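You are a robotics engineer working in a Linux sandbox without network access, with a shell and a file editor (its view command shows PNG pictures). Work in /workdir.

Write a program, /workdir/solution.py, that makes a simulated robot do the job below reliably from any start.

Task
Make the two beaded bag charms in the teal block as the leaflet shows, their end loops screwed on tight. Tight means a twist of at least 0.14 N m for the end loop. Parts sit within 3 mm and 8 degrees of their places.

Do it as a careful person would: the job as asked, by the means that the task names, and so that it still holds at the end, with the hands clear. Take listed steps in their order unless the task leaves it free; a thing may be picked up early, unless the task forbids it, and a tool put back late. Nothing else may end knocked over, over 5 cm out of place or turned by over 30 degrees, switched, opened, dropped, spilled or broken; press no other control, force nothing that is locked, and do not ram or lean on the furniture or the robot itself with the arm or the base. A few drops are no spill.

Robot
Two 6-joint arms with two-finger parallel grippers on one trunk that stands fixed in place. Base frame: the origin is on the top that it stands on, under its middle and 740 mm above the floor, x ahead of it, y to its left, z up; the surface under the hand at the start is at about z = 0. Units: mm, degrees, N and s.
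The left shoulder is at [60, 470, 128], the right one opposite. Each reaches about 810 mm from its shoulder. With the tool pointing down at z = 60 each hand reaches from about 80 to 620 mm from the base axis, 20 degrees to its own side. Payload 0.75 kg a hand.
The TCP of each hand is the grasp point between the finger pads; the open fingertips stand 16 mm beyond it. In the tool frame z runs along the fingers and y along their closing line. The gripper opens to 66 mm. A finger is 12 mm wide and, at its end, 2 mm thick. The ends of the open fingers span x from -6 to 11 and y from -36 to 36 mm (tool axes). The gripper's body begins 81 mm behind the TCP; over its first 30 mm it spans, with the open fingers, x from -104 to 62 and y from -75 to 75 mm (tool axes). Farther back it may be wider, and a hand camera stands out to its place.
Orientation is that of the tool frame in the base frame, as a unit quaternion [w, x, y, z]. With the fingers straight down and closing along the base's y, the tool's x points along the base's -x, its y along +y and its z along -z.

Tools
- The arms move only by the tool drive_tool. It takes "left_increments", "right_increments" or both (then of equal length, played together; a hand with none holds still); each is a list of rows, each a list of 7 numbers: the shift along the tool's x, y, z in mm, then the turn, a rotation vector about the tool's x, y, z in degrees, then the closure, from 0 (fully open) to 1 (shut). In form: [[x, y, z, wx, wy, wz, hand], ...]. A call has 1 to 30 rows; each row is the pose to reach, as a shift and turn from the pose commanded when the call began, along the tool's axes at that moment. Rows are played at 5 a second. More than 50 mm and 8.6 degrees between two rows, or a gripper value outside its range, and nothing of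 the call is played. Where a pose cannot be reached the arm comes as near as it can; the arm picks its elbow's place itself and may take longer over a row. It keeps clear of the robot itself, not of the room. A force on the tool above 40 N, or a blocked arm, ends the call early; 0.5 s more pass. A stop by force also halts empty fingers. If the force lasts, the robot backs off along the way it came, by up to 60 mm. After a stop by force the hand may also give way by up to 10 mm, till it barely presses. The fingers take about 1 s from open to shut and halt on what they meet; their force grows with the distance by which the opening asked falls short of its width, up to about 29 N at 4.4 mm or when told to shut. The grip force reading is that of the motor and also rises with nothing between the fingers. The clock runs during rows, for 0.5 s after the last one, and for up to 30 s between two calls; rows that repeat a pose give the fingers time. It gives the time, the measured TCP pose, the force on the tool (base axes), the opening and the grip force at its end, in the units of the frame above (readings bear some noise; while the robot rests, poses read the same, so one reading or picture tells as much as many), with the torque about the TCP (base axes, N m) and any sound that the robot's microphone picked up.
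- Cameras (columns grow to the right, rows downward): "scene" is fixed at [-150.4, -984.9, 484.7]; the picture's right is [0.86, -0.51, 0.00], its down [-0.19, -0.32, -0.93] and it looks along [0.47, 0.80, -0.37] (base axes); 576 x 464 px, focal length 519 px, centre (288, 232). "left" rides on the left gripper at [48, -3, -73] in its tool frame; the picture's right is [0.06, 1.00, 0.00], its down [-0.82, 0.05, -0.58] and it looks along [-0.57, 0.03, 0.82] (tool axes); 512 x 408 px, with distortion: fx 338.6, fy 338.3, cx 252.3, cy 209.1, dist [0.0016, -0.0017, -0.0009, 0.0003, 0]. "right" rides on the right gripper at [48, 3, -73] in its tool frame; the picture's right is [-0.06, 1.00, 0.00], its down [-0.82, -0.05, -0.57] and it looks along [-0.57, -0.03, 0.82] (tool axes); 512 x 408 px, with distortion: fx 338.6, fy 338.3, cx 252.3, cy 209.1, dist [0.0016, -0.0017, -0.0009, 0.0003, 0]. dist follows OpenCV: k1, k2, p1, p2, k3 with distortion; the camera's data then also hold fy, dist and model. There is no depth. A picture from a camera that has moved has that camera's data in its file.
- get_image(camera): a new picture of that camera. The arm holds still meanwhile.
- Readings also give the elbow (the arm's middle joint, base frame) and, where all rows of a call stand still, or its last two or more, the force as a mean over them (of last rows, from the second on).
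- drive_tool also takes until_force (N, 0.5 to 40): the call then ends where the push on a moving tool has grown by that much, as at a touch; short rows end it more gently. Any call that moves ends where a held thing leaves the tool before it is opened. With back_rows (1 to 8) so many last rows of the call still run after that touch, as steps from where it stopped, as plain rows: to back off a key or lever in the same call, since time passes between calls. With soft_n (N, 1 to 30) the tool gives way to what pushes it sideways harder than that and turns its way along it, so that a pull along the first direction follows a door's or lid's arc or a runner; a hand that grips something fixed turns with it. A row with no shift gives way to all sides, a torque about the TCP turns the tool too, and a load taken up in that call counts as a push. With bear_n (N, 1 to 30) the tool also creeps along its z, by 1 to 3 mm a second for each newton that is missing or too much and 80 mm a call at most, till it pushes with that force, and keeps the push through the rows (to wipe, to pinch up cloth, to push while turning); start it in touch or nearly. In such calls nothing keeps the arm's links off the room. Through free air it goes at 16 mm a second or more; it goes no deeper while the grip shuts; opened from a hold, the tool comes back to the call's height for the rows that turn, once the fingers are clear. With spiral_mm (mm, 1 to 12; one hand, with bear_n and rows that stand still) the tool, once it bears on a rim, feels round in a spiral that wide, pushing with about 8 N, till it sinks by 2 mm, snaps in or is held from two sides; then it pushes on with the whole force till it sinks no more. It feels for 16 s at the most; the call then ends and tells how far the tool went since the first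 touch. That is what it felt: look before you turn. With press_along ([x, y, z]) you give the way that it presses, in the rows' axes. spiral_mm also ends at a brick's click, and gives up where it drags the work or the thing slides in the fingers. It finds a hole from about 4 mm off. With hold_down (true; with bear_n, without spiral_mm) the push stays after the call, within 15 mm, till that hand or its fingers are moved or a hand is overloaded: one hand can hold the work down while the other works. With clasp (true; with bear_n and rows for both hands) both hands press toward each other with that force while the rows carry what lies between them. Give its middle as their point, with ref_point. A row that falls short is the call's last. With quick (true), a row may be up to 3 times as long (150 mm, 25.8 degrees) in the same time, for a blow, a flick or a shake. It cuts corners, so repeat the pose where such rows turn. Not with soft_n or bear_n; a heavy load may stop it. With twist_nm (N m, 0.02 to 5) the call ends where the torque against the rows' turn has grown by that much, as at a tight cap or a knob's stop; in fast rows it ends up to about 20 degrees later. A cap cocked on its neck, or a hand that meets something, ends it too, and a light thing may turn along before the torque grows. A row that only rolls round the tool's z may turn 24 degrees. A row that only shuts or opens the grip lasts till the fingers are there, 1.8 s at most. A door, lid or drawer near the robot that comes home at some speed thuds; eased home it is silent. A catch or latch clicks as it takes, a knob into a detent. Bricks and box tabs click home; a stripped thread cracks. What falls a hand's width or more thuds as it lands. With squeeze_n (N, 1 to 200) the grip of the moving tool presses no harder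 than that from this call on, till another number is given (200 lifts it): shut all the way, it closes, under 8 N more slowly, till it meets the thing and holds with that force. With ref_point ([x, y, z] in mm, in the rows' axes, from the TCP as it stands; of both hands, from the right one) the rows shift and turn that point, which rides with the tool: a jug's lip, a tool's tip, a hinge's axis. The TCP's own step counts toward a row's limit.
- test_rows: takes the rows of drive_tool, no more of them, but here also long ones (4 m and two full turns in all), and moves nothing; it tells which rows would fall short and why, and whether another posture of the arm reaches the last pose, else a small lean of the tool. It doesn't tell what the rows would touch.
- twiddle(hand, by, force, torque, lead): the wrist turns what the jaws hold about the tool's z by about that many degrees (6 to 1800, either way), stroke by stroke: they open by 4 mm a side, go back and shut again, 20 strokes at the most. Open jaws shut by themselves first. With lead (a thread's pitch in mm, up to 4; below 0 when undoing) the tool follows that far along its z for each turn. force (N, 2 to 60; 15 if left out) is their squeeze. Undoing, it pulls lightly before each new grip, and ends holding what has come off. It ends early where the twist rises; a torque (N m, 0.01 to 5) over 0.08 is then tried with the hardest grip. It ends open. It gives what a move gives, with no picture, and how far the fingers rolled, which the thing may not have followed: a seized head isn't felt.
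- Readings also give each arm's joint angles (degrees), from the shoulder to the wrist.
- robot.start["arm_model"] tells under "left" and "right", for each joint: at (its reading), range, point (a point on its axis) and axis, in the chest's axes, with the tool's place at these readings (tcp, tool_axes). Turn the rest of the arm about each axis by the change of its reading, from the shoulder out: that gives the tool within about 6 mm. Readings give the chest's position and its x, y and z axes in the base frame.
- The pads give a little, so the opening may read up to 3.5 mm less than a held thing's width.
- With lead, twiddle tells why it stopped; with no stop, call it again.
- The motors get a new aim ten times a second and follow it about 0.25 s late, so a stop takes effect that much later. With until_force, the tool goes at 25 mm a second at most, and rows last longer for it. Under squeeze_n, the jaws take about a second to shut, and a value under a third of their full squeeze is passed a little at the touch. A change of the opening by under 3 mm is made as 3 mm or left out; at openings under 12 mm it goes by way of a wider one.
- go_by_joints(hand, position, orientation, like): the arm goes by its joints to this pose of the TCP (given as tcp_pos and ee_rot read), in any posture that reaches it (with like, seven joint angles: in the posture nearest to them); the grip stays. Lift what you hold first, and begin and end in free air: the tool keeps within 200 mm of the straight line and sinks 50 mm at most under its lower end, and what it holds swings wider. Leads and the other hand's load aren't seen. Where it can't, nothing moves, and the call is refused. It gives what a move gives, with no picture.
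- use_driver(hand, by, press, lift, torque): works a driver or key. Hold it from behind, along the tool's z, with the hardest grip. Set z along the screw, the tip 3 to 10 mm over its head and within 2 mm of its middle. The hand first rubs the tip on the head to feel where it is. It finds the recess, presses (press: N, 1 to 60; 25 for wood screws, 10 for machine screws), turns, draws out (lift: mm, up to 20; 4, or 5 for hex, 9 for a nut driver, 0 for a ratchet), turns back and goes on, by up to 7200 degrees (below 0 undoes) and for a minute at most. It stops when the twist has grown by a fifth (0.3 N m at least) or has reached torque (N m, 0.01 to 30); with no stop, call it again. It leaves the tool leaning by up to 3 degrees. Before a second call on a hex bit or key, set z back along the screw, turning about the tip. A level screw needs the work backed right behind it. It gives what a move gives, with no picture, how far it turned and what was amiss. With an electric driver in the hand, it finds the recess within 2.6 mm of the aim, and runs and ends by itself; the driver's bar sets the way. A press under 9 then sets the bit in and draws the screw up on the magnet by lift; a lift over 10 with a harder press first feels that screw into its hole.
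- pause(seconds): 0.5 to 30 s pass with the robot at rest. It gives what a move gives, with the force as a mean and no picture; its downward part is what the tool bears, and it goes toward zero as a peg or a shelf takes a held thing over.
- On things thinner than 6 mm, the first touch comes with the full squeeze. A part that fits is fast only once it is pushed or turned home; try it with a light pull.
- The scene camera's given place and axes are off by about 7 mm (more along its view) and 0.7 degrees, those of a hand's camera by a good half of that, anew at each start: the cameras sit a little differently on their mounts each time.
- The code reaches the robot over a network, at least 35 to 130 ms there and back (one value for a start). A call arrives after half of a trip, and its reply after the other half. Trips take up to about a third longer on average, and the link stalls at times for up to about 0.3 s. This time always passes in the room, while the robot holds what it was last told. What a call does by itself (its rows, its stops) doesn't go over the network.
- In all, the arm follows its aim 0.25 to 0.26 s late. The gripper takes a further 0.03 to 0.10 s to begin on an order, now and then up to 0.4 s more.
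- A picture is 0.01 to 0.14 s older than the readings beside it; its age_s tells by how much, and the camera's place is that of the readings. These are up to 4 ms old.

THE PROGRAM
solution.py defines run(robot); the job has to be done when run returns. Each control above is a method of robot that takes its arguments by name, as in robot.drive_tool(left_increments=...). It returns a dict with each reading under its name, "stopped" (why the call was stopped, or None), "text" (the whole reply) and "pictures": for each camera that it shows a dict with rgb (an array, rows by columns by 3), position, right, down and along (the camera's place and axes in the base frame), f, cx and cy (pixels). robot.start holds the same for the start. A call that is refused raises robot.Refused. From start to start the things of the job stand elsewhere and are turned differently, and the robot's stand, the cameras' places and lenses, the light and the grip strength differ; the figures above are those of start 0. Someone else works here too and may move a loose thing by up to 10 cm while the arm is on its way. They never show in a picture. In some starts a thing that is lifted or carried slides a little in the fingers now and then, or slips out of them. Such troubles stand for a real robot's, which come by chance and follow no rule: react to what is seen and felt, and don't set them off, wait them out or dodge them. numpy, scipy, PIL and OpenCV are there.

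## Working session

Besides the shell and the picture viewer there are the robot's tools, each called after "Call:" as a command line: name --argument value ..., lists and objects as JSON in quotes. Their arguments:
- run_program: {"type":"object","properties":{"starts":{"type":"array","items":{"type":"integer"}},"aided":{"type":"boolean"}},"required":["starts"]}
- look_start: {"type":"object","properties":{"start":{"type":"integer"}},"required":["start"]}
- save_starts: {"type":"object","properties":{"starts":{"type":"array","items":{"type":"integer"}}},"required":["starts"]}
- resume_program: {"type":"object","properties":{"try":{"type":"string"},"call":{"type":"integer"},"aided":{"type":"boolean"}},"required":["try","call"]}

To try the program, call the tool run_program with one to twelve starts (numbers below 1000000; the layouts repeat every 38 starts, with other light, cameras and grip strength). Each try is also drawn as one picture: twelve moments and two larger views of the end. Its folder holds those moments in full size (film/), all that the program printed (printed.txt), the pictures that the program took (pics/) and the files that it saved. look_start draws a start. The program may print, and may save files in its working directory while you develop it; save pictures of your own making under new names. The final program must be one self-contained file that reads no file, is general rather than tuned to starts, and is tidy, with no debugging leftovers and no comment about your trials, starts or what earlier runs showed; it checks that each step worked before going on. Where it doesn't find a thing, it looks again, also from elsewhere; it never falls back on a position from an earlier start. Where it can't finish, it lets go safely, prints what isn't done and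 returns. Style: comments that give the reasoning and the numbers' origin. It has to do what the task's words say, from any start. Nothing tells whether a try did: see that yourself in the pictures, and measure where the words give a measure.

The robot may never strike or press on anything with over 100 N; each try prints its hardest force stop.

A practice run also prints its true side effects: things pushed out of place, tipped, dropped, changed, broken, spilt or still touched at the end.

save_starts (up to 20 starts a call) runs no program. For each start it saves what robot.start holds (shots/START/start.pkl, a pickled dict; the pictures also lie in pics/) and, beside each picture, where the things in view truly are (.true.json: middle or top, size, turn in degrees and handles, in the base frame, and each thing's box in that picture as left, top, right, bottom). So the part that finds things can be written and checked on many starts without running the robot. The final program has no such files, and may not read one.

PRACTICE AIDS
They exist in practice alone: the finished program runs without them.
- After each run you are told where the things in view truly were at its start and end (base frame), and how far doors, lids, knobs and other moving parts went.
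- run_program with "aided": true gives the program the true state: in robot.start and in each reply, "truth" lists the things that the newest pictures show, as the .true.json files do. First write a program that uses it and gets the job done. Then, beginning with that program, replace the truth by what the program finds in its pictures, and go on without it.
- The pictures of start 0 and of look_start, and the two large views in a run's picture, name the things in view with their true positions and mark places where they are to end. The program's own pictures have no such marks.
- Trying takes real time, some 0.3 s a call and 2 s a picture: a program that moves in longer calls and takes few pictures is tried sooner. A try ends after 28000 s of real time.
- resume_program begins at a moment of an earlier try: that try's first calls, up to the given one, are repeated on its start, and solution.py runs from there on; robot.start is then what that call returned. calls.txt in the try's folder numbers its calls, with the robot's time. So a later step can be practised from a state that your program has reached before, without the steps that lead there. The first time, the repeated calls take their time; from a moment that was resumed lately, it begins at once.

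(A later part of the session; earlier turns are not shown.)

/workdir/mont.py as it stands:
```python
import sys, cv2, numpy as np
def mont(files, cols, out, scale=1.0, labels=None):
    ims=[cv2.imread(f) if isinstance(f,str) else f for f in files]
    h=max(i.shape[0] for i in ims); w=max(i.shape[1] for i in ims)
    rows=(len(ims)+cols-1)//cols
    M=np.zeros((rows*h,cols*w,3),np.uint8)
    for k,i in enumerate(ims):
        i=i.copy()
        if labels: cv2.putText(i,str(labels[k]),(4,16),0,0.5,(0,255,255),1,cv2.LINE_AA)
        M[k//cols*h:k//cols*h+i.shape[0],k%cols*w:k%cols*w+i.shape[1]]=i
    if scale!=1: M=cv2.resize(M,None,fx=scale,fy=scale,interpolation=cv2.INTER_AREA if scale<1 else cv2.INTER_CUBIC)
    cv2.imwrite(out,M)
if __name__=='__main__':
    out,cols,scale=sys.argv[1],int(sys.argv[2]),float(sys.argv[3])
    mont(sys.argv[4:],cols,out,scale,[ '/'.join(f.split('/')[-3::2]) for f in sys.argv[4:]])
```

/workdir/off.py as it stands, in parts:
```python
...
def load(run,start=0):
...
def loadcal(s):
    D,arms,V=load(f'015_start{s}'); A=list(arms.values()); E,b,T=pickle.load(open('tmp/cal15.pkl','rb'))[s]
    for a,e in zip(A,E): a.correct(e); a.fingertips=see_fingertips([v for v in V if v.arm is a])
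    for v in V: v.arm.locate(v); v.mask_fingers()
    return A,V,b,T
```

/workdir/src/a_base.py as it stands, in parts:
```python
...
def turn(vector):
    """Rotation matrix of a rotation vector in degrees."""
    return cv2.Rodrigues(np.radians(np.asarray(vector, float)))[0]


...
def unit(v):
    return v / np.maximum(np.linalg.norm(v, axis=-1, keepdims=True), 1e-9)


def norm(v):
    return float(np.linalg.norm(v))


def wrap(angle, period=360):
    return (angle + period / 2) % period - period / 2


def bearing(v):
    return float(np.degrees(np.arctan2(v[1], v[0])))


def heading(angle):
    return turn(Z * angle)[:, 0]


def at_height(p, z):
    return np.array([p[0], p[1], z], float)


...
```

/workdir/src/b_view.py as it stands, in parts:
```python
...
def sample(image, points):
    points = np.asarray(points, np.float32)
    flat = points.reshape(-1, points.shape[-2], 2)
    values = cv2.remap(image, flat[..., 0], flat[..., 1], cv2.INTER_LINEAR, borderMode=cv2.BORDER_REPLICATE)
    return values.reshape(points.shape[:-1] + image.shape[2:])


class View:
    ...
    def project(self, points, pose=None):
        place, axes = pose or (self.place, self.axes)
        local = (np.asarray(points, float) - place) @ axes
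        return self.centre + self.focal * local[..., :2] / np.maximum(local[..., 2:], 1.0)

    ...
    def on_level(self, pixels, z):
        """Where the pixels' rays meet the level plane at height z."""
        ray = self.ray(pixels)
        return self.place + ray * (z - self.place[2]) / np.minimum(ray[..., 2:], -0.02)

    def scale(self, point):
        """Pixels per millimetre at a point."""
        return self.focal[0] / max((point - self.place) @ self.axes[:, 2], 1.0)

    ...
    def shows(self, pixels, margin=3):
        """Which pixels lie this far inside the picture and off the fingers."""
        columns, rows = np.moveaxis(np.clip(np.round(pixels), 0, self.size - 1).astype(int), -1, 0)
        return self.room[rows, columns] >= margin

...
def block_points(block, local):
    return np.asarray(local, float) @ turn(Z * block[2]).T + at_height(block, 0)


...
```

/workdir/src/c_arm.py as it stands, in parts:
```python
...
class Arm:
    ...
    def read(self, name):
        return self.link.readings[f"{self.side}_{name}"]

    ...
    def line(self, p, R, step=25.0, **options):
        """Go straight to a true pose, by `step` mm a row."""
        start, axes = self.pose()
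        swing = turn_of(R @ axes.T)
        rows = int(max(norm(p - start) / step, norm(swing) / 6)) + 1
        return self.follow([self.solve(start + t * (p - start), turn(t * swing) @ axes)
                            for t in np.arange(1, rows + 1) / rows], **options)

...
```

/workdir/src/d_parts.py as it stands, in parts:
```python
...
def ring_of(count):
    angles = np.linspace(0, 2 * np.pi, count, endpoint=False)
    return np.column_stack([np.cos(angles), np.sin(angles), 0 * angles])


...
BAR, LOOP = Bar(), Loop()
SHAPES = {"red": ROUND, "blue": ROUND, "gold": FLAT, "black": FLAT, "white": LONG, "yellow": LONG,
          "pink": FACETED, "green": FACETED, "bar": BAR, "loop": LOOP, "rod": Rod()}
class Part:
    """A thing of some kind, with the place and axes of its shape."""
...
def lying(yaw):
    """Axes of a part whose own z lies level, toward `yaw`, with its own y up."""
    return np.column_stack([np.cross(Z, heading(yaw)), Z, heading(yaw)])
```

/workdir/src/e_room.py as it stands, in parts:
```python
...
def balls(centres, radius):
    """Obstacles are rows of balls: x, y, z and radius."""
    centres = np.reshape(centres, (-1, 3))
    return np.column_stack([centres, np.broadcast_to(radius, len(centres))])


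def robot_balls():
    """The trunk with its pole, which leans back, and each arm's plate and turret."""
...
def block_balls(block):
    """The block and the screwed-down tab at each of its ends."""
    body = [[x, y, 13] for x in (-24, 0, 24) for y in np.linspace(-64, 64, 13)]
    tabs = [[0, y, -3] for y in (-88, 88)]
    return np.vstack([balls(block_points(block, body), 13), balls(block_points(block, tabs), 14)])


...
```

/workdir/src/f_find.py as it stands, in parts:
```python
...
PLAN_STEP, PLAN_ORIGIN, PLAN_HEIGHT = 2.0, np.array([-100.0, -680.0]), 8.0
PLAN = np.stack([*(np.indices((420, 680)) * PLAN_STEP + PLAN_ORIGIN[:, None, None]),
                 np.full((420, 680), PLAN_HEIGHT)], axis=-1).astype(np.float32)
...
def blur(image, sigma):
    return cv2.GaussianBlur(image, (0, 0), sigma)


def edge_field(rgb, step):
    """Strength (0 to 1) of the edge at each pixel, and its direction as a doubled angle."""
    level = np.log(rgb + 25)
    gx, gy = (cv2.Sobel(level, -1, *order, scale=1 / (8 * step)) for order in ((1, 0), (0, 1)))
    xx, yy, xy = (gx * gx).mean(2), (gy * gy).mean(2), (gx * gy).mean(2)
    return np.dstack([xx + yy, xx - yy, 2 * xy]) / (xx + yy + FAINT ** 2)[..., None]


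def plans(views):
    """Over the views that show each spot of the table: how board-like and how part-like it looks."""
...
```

View /workdir/tmp/a.png

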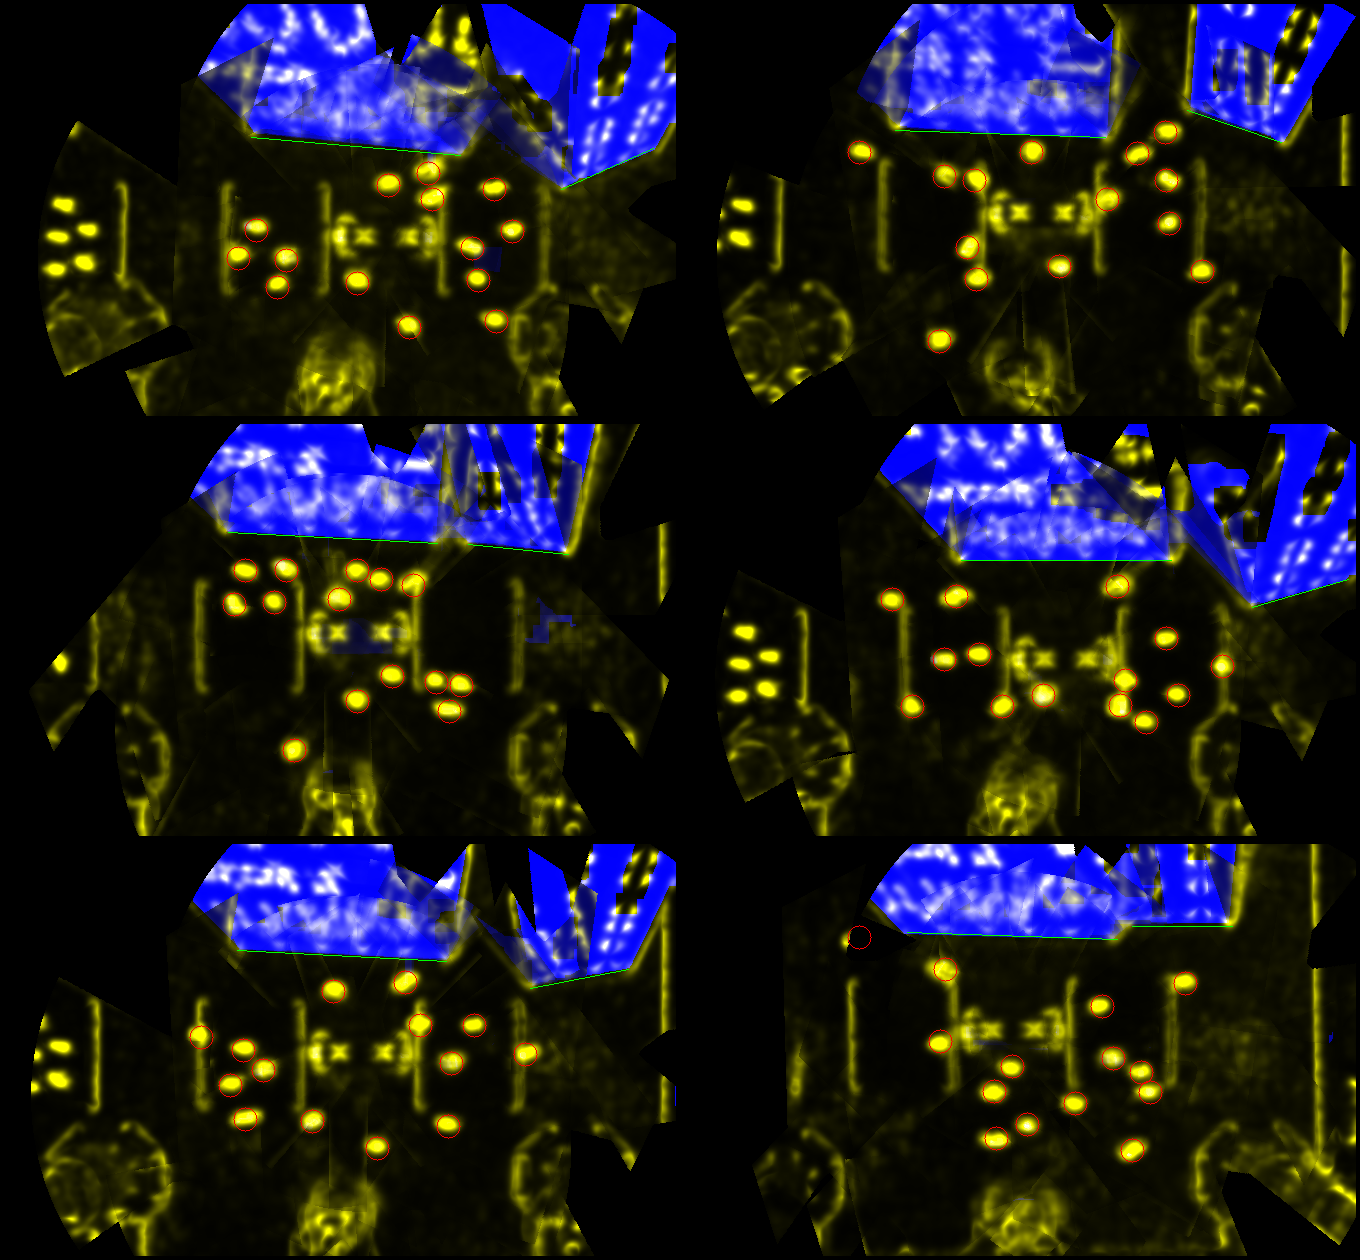

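```bash
cd /workdir; cat >> src/f_find.py <<'E'


BOARD_HEIGHT, BOARD_DEPTH, BOARD_SLOPE = 265.0, 193.0, 0.5      # the leaflet's and the card's stands lean 27 degrees


def find_boards(paper):
    """Balls that fill the stands whose lower edges bound the paper toward the robot."""
    mask = ndimage.binary_opening(ndimage.binary_fill_holes(paper > 0.6), iterations=5)
    found, edges = [np.zeros((0, 4))], []
    for contour in cv2.findContours(mask.astype(np.uint8), cv2.RETR_EXTERNAL, cv2.CHAIN_APPROX_NONE)[0]:
        corners = cv2.approxPolyDP(contour, 4, True)[:, 0, ::-1] * PLAN_STEP + PLAN_ORIGIN
        for a, b in zip(corners, np.roll(corners, -1, axis=0)):
            a, b = at_height(a, 0), at_height(b, 0)
            back = unit(np.cross(Z, b - a))
            if norm(b - a) > 70 and back[0] > 0.68 and cv2.contourArea(contour) > 1500:
                edges.append((a, b))
                front = np.linspace(a, b, int(norm(b - a) / 18) + 2)
                for z in np.arange(10, BOARD_HEIGHT, 18):
                    found += [balls(front + Z * z + back * depth, 14)
                              for depth in np.arange(BOARD_SLOPE * z + 13, BOARD_DEPTH - z / 6, 36)]
    find_boards.edges = edges
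    return np.vstack(found)


def find_spots(likeness):
    """Places on the table that look like a small thing, the likeliest first."""
    tops = (likeness > 0.33) & (likeness == ndimage.maximum_filter(likeness, 11))
    return PLAN[tops][np.argsort(-likeness[tops])].astype(float)


class Patch:
    """The edges round a spot in one view, enlarged to a fixed scale, for trying shapes on them."""
    SCALE, HALF = 1.25, 140

    def __init__(self, view, spot):
        self.view, self.middle, self.zoom = view, view.project(spot), self.SCALE / view.scale(spot)
        pixels = (np.indices((2 * self.HALF,) * 2).T - self.HALF) / self.zoom + self.middle
        rgb = sample(blur(view.rgb, 0.5 / self.zoom) if self.zoom < 0.8 else view.rgb, pixels)
        field = edge_field(rgb, 1 / self.SCALE)
        # An edge point scores up to 0.7 on an edge of its own direction and loses 0.3 without one.
        field[..., 0] = -0.3
        self.field = blur(field * view.shows(pixels)[..., None], 0.7).astype(np.float32).reshape(-1, 3)

    def match(self, part, reach):
        """The best score of the part's edges within `reach` mm, and the place that goes with it."""
        points, outward = part.edges(self.view)
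        pixels = self.view.project(part.place + points)
        nx, ny = unit(self.view.project(part.place + points + 0.2 * outward) - pixels).T
        at = np.round((pixels - self.middle) * self.zoom).astype(int)
        gaps = np.sort(np.linalg.norm(pixels[:, None] - pixels, axis=2), axis=1)[:, 1:3].mean(1)
        lengths = gaps * self.zoom / self.SCALE * (np.abs(at).max(1) < self.HALF - reach * self.SCALE - 1)
        steps = int(reach * self.SCALE)
        shifts = np.indices((2 * steps + 1,) * 2).reshape(2, -1).T - steps
        index = ((at + self.HALF) @ [1, 2 * self.HALF] + (shifts @ [1, 2 * self.HALF])[:, None]) % len(self.field)
        pattern = np.column_stack([np.ones_like(nx), nx * nx - ny * ny, 2 * nx * ny]) * lengths[:, None]
        scores = self.field[index].reshape(len(shifts), -1) @ pattern.ravel()
        pixel = self.view.project(part.place) + shifts[scores.argmax()] / self.zoom
        return scores.max(), self.view.on_level(pixel, part.place[2])
E
cat > b8.py <<'E'
exec(open('off.py').read())
def poses(shape):
    if shape is BAR: return [(9,turn(Z*a)) for a in range(0,90,10)]
    if shape is LOOP: return [(8,lying(a)) for a in range(0,360,12)]
    return [(shape.height/2,np.eye(3))]
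DATA=[];out=[]
for s in range(6):
    A,V,b,T=loadcal(s); t0=time.time()
    paper,blob=plans(V); B=find_boards(paper)
    im=np.dstack([paper*255,np.clip(blob*600,0,255),np.clip(blob*600,0,255)]).astype(np.uint8).copy()
    px=lambda p:tuple(((p[:2]-PLAN_ORIGIN)/2).astype(int)[::-1].tolist())
    for e in find_boards.edges: cv2.line(im,px(e[0]),px(e[1]),(0,0,255),2)
    fixed=np.vstack([B,robot_balls(),block_balls(b)])
    for spot in find_spots(blob*(blur(paper,5)<0.3)):
        if (np.linalg.norm(fixed[:,:3]-spot,axis=1)-fixed[:,3]).min()<7: continue
        cv2.circle(im,px(spot),12,(0,255,0),1)
        vs=sorted([v for v in V if v.shows(v.project(spot),18*v.scale(spot)) and v.scale(spot)>0.5],key=lambda v:-v.scale(spot))[:5]
        if not vs: continue
        tr=min(T,key=lambda t:norm((t['centre']-spot)[:2])); name=tr['name'] if norm((tr['centre']-spot)[:2])<16 else 'none'
        P=[Patch(v,spot) for v in vs]; res={}
        for kind in ('red','gold','white','pink','bar','loop'):
            best=None
            for z,ax in poses(SHAPES[kind]):
                part=Part(kind,at_height(spot,z)-(ax[:,2]*9 if kind=='loop' else 0),ax)
                m=[p.match(part,8) for p in P]; sc=np.mean([x[0] for x in m])
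                if best is None or sc>best[0]: best=(sc,ax,[x[1] for x in m])
            res[kind]=best
        kind={'round bead':'red','flat bead':'gold','long bead':'white','faceted bead':'pink','charm bar':'bar','end loop':'loop'}.get(name,'red')
        cols=[]
        for v,pl in zip(vs,res[kind][2]):
            u=v.project(pl)+ring_of(24)[:,:2]*6.5*v.scale(pl); c=sample(v.rgb,u[None])[0]
            bg=sample(v.rgb,(v.project(pl)+ring_of(24)[:,:2]*24*v.scale(pl))[None])[0]
            cols.append((c,np.median(bg,0)))
        DATA.append((s,spot,name,len(vs),{k:r[0] for k,r in res.items()},cols,bearing(res['bar'][1][:,0]),bearing(res['loop'][1][:,2]),tr['yaw']))
    out.append(im[::-1,::-1]); print(time.time()-t0)
mont(out,2,'tmp/a.png'); pickle.dump(DATA,open('tmp/det.pkl','wb'))
E
python3 b8.py; cat > b9.py <<'E'
exec(open('off.py').read())
D=pickle.load(open('tmp/det.pkl','rb'))
for d in sorted(D,key=lambda d:(d[2],np.median(np.vstack([c[0] for c in d[5]]),0)@[1,0,-1])):
    c=np.median(np.vstack([c[0] for c in d[5]]),0); bg=np.median([c[1] for c in d[5]],0)
    if d[0]<3 or d[2] in('none','charm bar','end loop'): print(d[0],d[2][:6],d[3],' '.join('%d'%x for x in d[4].values()),'|',*c.astype(int),'bg',int(bg.mean()), round(wrap(d[6]-d[8],90)) if 'bar' in d[2] else round(wrap(d[7]-d[8]+90)) if 'loop' in d[2] else d[1][:2] if d[2]=='none' else '')
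E
python3 b9.py
```

```text
10.295741558074951
9.463602542877197
9.451681852340698
10.814008951187134
11.363919019699097
9.566599130630493
0 charm  5 5 15 -4 13 75 -3 | 174 172 171 bg 145 -2
5 charm  5 4 11 -6 7 69 -3 | 176 176 172 bg 169 5
1 charm  5 0 11 -8 5 53 -9 | 153 152 147 bg 135 0
3 charm  5 6 10 -1 9 81 -5 | 171 170 165 bg 137 -5
1 charm  5 -1 9 -9 4 51 -7 | 162 162 155 bg 138 -1
2 charm  5 -2 6 -8 3 75 -7 | 148 145 138 bg 131 -1
2 charm  5 1 11 0 6 78 -12 | 167 161 157 bg 123 1
4 charm  5 1 7 -7 4 75 -3 | 135 130 123 bg 127 0
4 charm  5 4 14 -4 8 75 -5 | 175 170 161 bg 127 -1
3 charm  5 5 12 -3 8 56 -1 | 140 133 119 bg 118 6
1 end lo 5 7 3 8 6 -39 22 | 155 154 147 bg 154 1
2 end lo 5 11 9 2 11 -38 34 | 180 177 172 bg 170 7
1 end lo 5 15 20 11 17 -30 40 | 156 152 145 bg 141 6
0 end lo 5 0 7 3 4 -38 16 | 142 134 129 bg 151 4
0 end lo 5 14 13 8 13 -32 14 | 142 135 128 bg 151 4
3 end lo 5 0 6 -2 2 -44 40 | 156 153 142 bg 126 5
0 end lo 5 12 23 8 15 -24 31 | 156 147 141 bg 115 1
3 end lo 5 7 12 4 10 -40 43 | 157 150 141 bg 126 5
2 end lo 5 15 21 9 15 -31 36 | 179 171 162 bg 157 -3
4 end lo 5 16 20 17 17 -22 33 | 164 154 141 bg 151 6
4 end lo 5 8 12 15 8 -41 38 | 152 142 129 bg 120 -4
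4 end lo 5 7 7 12 9 -29 39 | 154 144 129 bg 121 -4
5 end lo 4 5 13 5 6 -42 32 | 164 152 138 bg 143 3
5 end lo 4 9 12 3 13 -38 35 | 184 172 155 bg 174 5
2 facete 5 44 33 29 41 -24 22 | 47 158 94 bg 173 
0 facete 5 41 31 27 37 -20 21 | 42 132 76 bg 149 
1 facete 5 40 34 25 38 -26 18 | 46 130 69 bg 136 
2 facete 5 40 39 24 39 -27 5 | 240 130 176 bg 182 
1 facete 5 37 39 26 34 -19 12 | 220 111 147 bg 147 
0 facete 5 44 48 27 47 -32 13 | 221 97 139 bg 121 
2 flat b 5 41 46 27 44 -28 21 | 52 51 50 bg 168 
0 flat b 5 43 49 21 47 -29 21 | 46 43 43 bg 152 
2 flat b 5 38 48 21 45 -31 17 | 58 52 48 bg 170 
0 flat b 5 31 42 14 35 -36 16 | 56 51 46 bg 146 
1 flat b 4 32 43 19 36 -17 21 | 48 40 32 bg 126 
1 flat b 5 32 44 20 38 -19 21 | 52 45 36 bg 147 
1 flat b 5 35 40 21 38 -21 17 | 188 160 91 bg 138 
0 flat b 5 24 34 5 29 -42 13 | 165 124 57 bg 140 
0 flat b 5 26 37 9 32 -39 16 | 201 162 88 bg 152 
1 flat b 5 23 27 6 29 -38 4 | 188 146 66 bg 140 
2 flat b 5 32 40 19 35 -43 13 | 204 159 70 bg 142 
2 flat b 5 36 42 22 38 -47 15 | 211 163 71 bg 149 
0 long b 5 13 22 29 19 -17 11 | 170 158 144 bg 144 
1 long b 5 18 27 25 19 -25 15 | 167 149 133 bg 144 
2 long b 5 18 27 31 22 -53 11 | 198 178 157 bg 155 
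0 long b 5 28 23 38 22 -29 19 | 166 127 32 bg 148 
2 long b 5 28 24 42 22 -32 14 | 181 144 24 bg 158 
1 long b 5 35 28 46 25 -39 16 | 177 138 18 bg 130 
4 none 1 -10 0 -11 -2 -45 1 | 45 81 181 bg 175 [ 660. -614.]
3 none 1 30 28 19 24 -62 32 | 54 106 62 bg 143 [316. 546.]
4 none 1 28 13 21 21 -48 32 | 45 96 46 bg 144 [374. 596.]
0 none 1 31 28 21 23 -56 33 | 48 86 46 bg 121 [330. 548.]
5 none 1 -5 0 -14 0 -34 0 | 58 57 55 bg 50 [  40. -642.]
5 none 1 -9 1 -4 -5 -42 0 | 40 39 38 bg 52 [  26. -660.]
5 none 1 -7 4 -13 -4 -38 3 | 40 39 38 bg 52 [  16. -672.]
3 none 3 -8 -1 -5 -9 -30 -6 | 42 40 39 bg 103 [-84.  10.]
2 none 3 -8 0 -14 -4 -35 0 | 40 37 37 bg 49 [-66. -16.]
2 none 2 -6 -5 -8 -7 -46 -3 | 50 47 46 bg 87 [-92.   6.]
3 none 1 -17 -14 -17 -16 -70 -16 | 39 37 33 bg 38 [ -74. -462.]
0 none 4 -10 -8 -10 -10 -58 -9 | 36 32 28 bg 36 [ -74. -456.]
1 none 1 -8 -2 -2 -10 -37 7 | 32 27 23 bg 50 [ -74. -464.]
4 none 4 -9 0 -14 -3 -38 1 | 40 37 31 bg 66 [-72.   4.]
4 none 2 -13 -7 -9 -13 -60 -12 | 38 34 29 bg 43 [ -70. -464.]
2 none 3 -8 -3 -12 -2 -19 -4 | 49 44 38 bg 58 [-92. -22.]
3 none 3 -8 -7 -8 -8 -47 -8 | 235 236 224 bg 174 [ 674. -260.]
5 none 1 -8 -4 -5 -1 -50 0 | 118 113 107 bg 71 [  76. -616.]
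3 none 3 -13 -12 -11 -14 -33 -14 | 239 239 227 bg 229 [ 698. -200.]
4 none 1 -9 -8 -19 -11 -60 -7 | 38 32 26 bg 30 [-58. 490.]
0 none 5 5 14 -4 10 63 -4 | 163 155 149 bg 112 [ 404. -188.]
3 none 4 -10 -9 -7 -10 -42 -10 | 235 235 221 bg 223 [ 666. -226.]
2 none 1 -10 -4 -8 -8 -15 -4 | 126 119 110 bg 148 [ 726. -518.]
3 none 4 -14 -10 -14 -12 -39 -18 | 237 234 219 bg 231 [ 690. -222.]
2 none 5 -6 -8 -5 -6 -39 -17 | 231 225 212 bg 142 [ 476. -452.]
3 none 5 -17 -15 -11 -16 -47 -17 | 207 202 186 bg 135 [460. 118.]
5 none 4 -5 -7 -5 -5 -43 -14 | 233 227 210 bg 139 [ 574. -416.]
0 none 5 -14 -12 -11 -13 -46 -14 | 134 139 109 bg 139 [302.  -8.]
4 none 1 -12 -17 -11 -18 -19 -17 | 221 215 196 bg 211 [ 720. -260.]
1 none 5 -10 -13 -10 -11 -45 -19 | 222 212 195 bg 134 [486. 242.]
0 none 2 -8 -2 -5 -4 -24 -2 | 216 201 189 bg 203 [ 686. -250.]
5 none 5 -2 4 -8 -2 65 -3 | 142 127 115 bg 134 [478. 166.]
0 none 3 -9 -9 0 -9 -29 -11 | 242 228 214 bg 227 [ 646. -242.]
0 none 1 -16 -23 -18 -19 -57 -22 | 242 227 214 bg 227 [ 718. -196.]
0 none 3 -14 -13 -17 -14 -34 -17 | 242 228 213 bg 228 [ 614. -266.]
0 none 3 -15 -12 -10 -13 -41 -15 | 241 227 212 bg 226 [ 656. -190.]
3 none 5 -12 -11 -9 -10 -42 -18 | 210 201 181 bg 131 [ 462. -304.]
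3 none 2 -14 -9 -13 -13 -46 -16 | 153 136 114 bg 151 [ 598. -442.]
0 none 1 16 3 13 15 -70 16 | 105 61 65 bg 114 [198. 560.]
3 none 1 18 8 13 16 -74 21 | 125 80 84 bg 140 [184. 558.]
2 none 5 -13 -12 -10 -12 -45 -15 | 162 165 119 bg 164 [348.  44.]
5 none 2 -12 -8 -12 -10 -25 -6 | 133 110 89 bg 78 [ -60. -406.]
1 none 2 -5 0 -5 -4 -23 -2 | 157 136 110 bg 163 [ 710. -348.]
1 none 1 12 4 10 8 -82 16 | 174 114 126 bg 176 [248. 604.]
4 none 1 18 4 16 14 -73 18 | 126 71 76 bg 142 [244. 612.]
1 none 5 -11 -11 -12 -11 -56 -13 | 137 132 86 bg 127 [346.  40.]
4 none 5 -13 -9 -16 -11 -49 -12 | 183 160 129 bg 122 [ 628. -344.]
5 none 3 -9 -10 -12 -10 -46 -12 | 141 114 86 bg 117 [-42. -50.]
5 none 1 -5 1 -4 -7 11 10 | 123 95 67 bg 152 [ 250. -672.]
5 none 1 -6 0 -5 -5 -10 11 | 112 85 54 bg 146 [ 140. -670.]
4 none 1 -10 -10 -13 -10 4 -14 | 121 91 63 bg 98 [ 106. -584.]
1 none 4 -11 -11 -8 -11 -25 -15 | 153 121 85 bg 114 [-40. -54.]
5 none 1 -9 -10 -15 -6 -62 -7 | 142 108 74 bg 107 [ 662. -588.]
3 none 1 -6 -5 -13 -2 -40 -1 | 132 100 64 bg 146 [ 666. -524.]
5 none 1 -5 -7 -12 -4 -57 -8 | 144 110 74 bg 107 [ 592. -590.]
5 none 1 -8 -7 -5 -9 -52 -11 | 162 127 89 bg 126 [ 288. -594.]
4 none 5 -15 -14 -13 -15 -43 -17 | 153 118 80 bg 122 [350.  40.]
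4 none 2 -13 -12 -17 -11 -80 -9 | 157 123 81 bg 125 [100. 352.]
3 none 1 -15 -4 -17 -5 -55 -6 | 204 90 127 bg 145 [ 646. -642.]
5 none 4 -9 -3 -12 -6 -43 -3 | 164 112 87 bg 128 [532. 348.]
4 none 1 -7 -7 -11 -5 -66 -9 | 151 113 71 bg 106 [ 546. -648.]
4 none 1 -8 -8 -10 -7 -65 -8 | 154 115 74 bg 112 [ 472. -648.]
0 none 1 -6 -3 -20 -2 -55 -6 | 253 118 173 bg 190 [ 642. -576.]
4 none 1 -5 -5 -8 -4 -67 -8 | 158 120 77 bg 116 [ 428. -648.]
4 none 1 -7 -9 -10 -7 -75 -7 | 160 119 78 bg 107 [-42. 390.]
2 none 1 -10 -12 -13 -8 -71 -13 | 170 129 87 bg 126 [ 476. -644.]
3 none 1 21 18 20 20 -79 26 | 133 111 49 bg 141 [250. 552.]
3 none 2 -14 -12 -18 -12 -55 -4 | 181 143 97 bg 138 [ 50. 344.]
2 none 2 -2 -9 0 -7 -5 -15 | 161 134 76 bg 169 [ 688. -442.]
2 none 1 -12 -6 -17 -6 -80 -6 | 181 139 96 bg 137 [-74. 392.]
2 none 1 -10 -12 -14 -8 -50 -16 | 179 136 91 bg 130 [ 414. -644.]
1 none 1 22 2 19 20 -96 26 | 164 138 69 bg 175 [310. 598.]
4 none 1 27 11 23 21 -85 34 | 133 104 35 bg 141 [308. 606.]
0 none 2 23 14 24 20 -24 29 | 153 124 41 bg 99 [264. 554.]
1 none 1 30 23 0 27 -63 20 | 171 56 44 bg 168 [268. 570.]
4 none 1 27 26 0 24 -45 21 | 164 33 36 bg 133 [266. 572.]
4 none 1 -4 -2 -4 -4 -43 10 | 196 147 53 bg 196 [ 702. -628.]
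4 none 1 7 -6 6 0 -44 -2 | 200 147 49 bg 195 [ 662. -574.]
1 none 1 -4 -1 3 -6 29 -2 | 226 171 70 bg 223 [ 654. -576.]
2 none 1 7 -5 8 -2 34 0 | 226 169 67 bg 230 [ 692. -400.]
5 none 3 0 -3 -2 -5 -52 -9 | 230 74 66 bg 220 [ 684. -446.]
1 none 1 7 -1 8 0 25 5 | 229 171 64 bg 227 [ 672. -534.]
1 none 1 -5 -4 -3 -6 17 -8 | 254 233 81 bg 188 [ 710. -554.]
1 none 1 -9 -7 -9 -4 25 -3 | 254 233 81 bg 188 [ 696. -590.]
2 none 1 -8 -3 -7 -4 25 0 | 254 230 70 bg 183 [ 730. -400.]
2 none 1 -3 -6 -4 -4 21 -5 | 254 229 62 bg 180 [ 730. -444.]
4 none 1 -8 -7 -5 -9 -54 -8 | 246 208 54 bg 164 [ 702. -590.]
4 none 1 -3 -6 0 -3 -1 -10 | 254 216 45 bg 168 [ 632. -468.]
0 oval s 1 30 21 5 27 -34 13 | 142 27 31 bg 102 
0 oval s 1 28 24 3 25 -35 14 | 144 27 31 bg 102 
1 oval s 1 31 24 1 28 -54 18 | 172 55 44 bg 168 
1 round  5 52 44 39 50 -29 10 | 40 75 172 bg 143 
2 round  4 48 38 39 43 -34 17 | 55 85 185 bg 177 
0 round  5 46 38 36 43 -9 17 | 40 69 157 bg 143 
0 round  5 52 42 36 50 -8 13 | 172 31 31 bg 146 
1 round  5 52 39 43 47 -6 17 | 190 35 34 bg 151 
2 round  5 54 44 37 52 -21 14 | 211 41 41 bg 174 
0 round  2 22 21 22 21 -27 31 | 63 75 100 bg 144 
1 round  1 24 24 21 23 -64 32 | 93 99 118 bg 172 
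```

View /workdir/tmp/a.png

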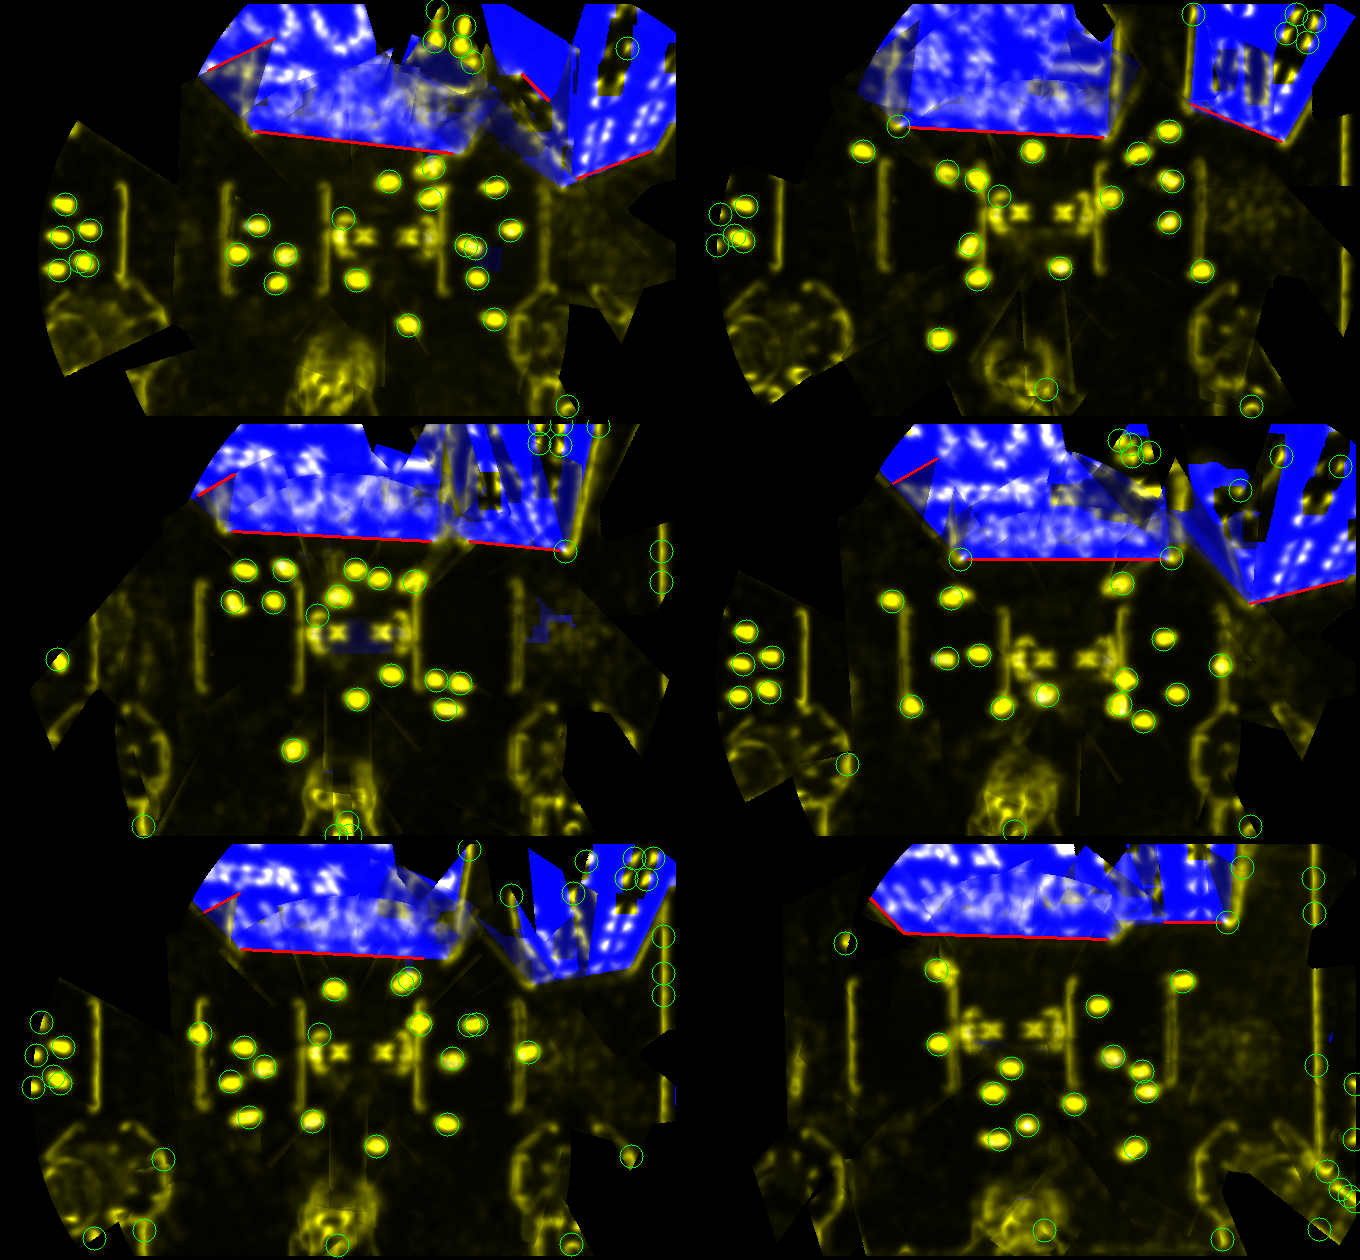

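```bash
cd /workdir; cat > b10.py <<'E'
exec(open('off.py').read())
R={'leaflet':[],'bead pattern card':[],'mat':[],'wood':[]}
for s in range(6):
    A,V,b,T=loadcal(s)
    for v in V:
        px=v.project(PLAN[::3,::3]); d=np.linalg.norm(PLAN[::3,::3]-v.place,axis=2); sh=v.shows(px)&(d<1.9*v.place[2])&(d<650); rgb=sample(v.rgb,px)
        tint=(rgb[...,0]-rgb[...,2])/(rgb[...,0]+1); wood=sh&(tint>0.35)
        if wood.sum()<50: continue
        w=np.median(rgb[wood],0); R['wood'].append([*w,(w[0]-w[2])/w[0],w[1]/w[0]])
        regs={}
        for t in T:
            if t['name'] in R:
                c=np.array(t['centre'],float); a=heading(t['yaw']); n=np.cross(Z,a); c[2]=0
                regs[t['name']]=np.array([c-n*(96-k*.5)+Z*k+a*u*t['size'][0]*.45 for k in (5,15,25) for u in np.linspace(-1,1,30)])
        regs['mat']=block_points(b,[[x,y,0] for x in range(-60,61,20) for y in range(130,230,20)])
        regs['mat2']=regs['mat']-Y*360
        for k,P in regs.items():
            u=v.project(P); ok=v.shows(u)&(np.linalg.norm(P-v.place,axis=1)<min(650,1.9*v.place[2]))
            if ok.sum()>12:
                c=np.median(sample(v.rgb,u[ok][None])[0],0); R[k.rstrip('2')].append([c[1]/w[1],c[2]/w[2],(c[0]-c[2])/c[0],c[1],s])
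for k,r in R.items(): print(k,len(r)); print(np.percentile(r,[0,3,10,50,90,97,100],axis=0).T[:4 if k!='wood' else 5])
E
python3 b10.py
```

```text
leaflet 76
[[  1.28   1.37   1.46   1.63   1.79   1.87   1.92]
 [  1.65   1.8    1.95   2.22   2.48   2.61   2.67]
 [  0.     0.01   0.04   0.1    0.14   0.15   0.16]
 [168.61 180.05 195.19 221.38 253.4  254.12 254.57]]
bead pattern card 20
[[  1.13   1.2    1.28   1.46   1.62   1.7    1.79]
 [  1.56   1.6    1.68   1.95   2.25   2.35   2.49]
 [  0.04   0.04   0.06   0.12   0.17   0.18   0.18]
 [133.62 146.76 165.87 201.95 234.11 247.09 248.02]]
mat 111
[[  0.91   0.93   0.95   1.04   1.15   1.2    1.37]
 [  1.2    1.21   1.24   1.39   1.58   1.67   1.87]
 [  0.07   0.07   0.08   0.11   0.16   0.17   0.18]
 [103.5  120.87 131.89 149.77 175.91 190.02 201.69]]
wood 144
[[132.87 142.4  155.32 178.6  209.53 228.98 245.45]
 [100.95 110.18 122.09 139.95 168.23 182.72 195.42]
 [ 67.48  74.77  81.54  97.44 119.25 131.88 142.84]
 [  0.4    0.41   0.42   0.46   0.49   0.5    0.51]
 [  0.75   0.76   0.76   0.79   0.81   0.81   0.82]]
```

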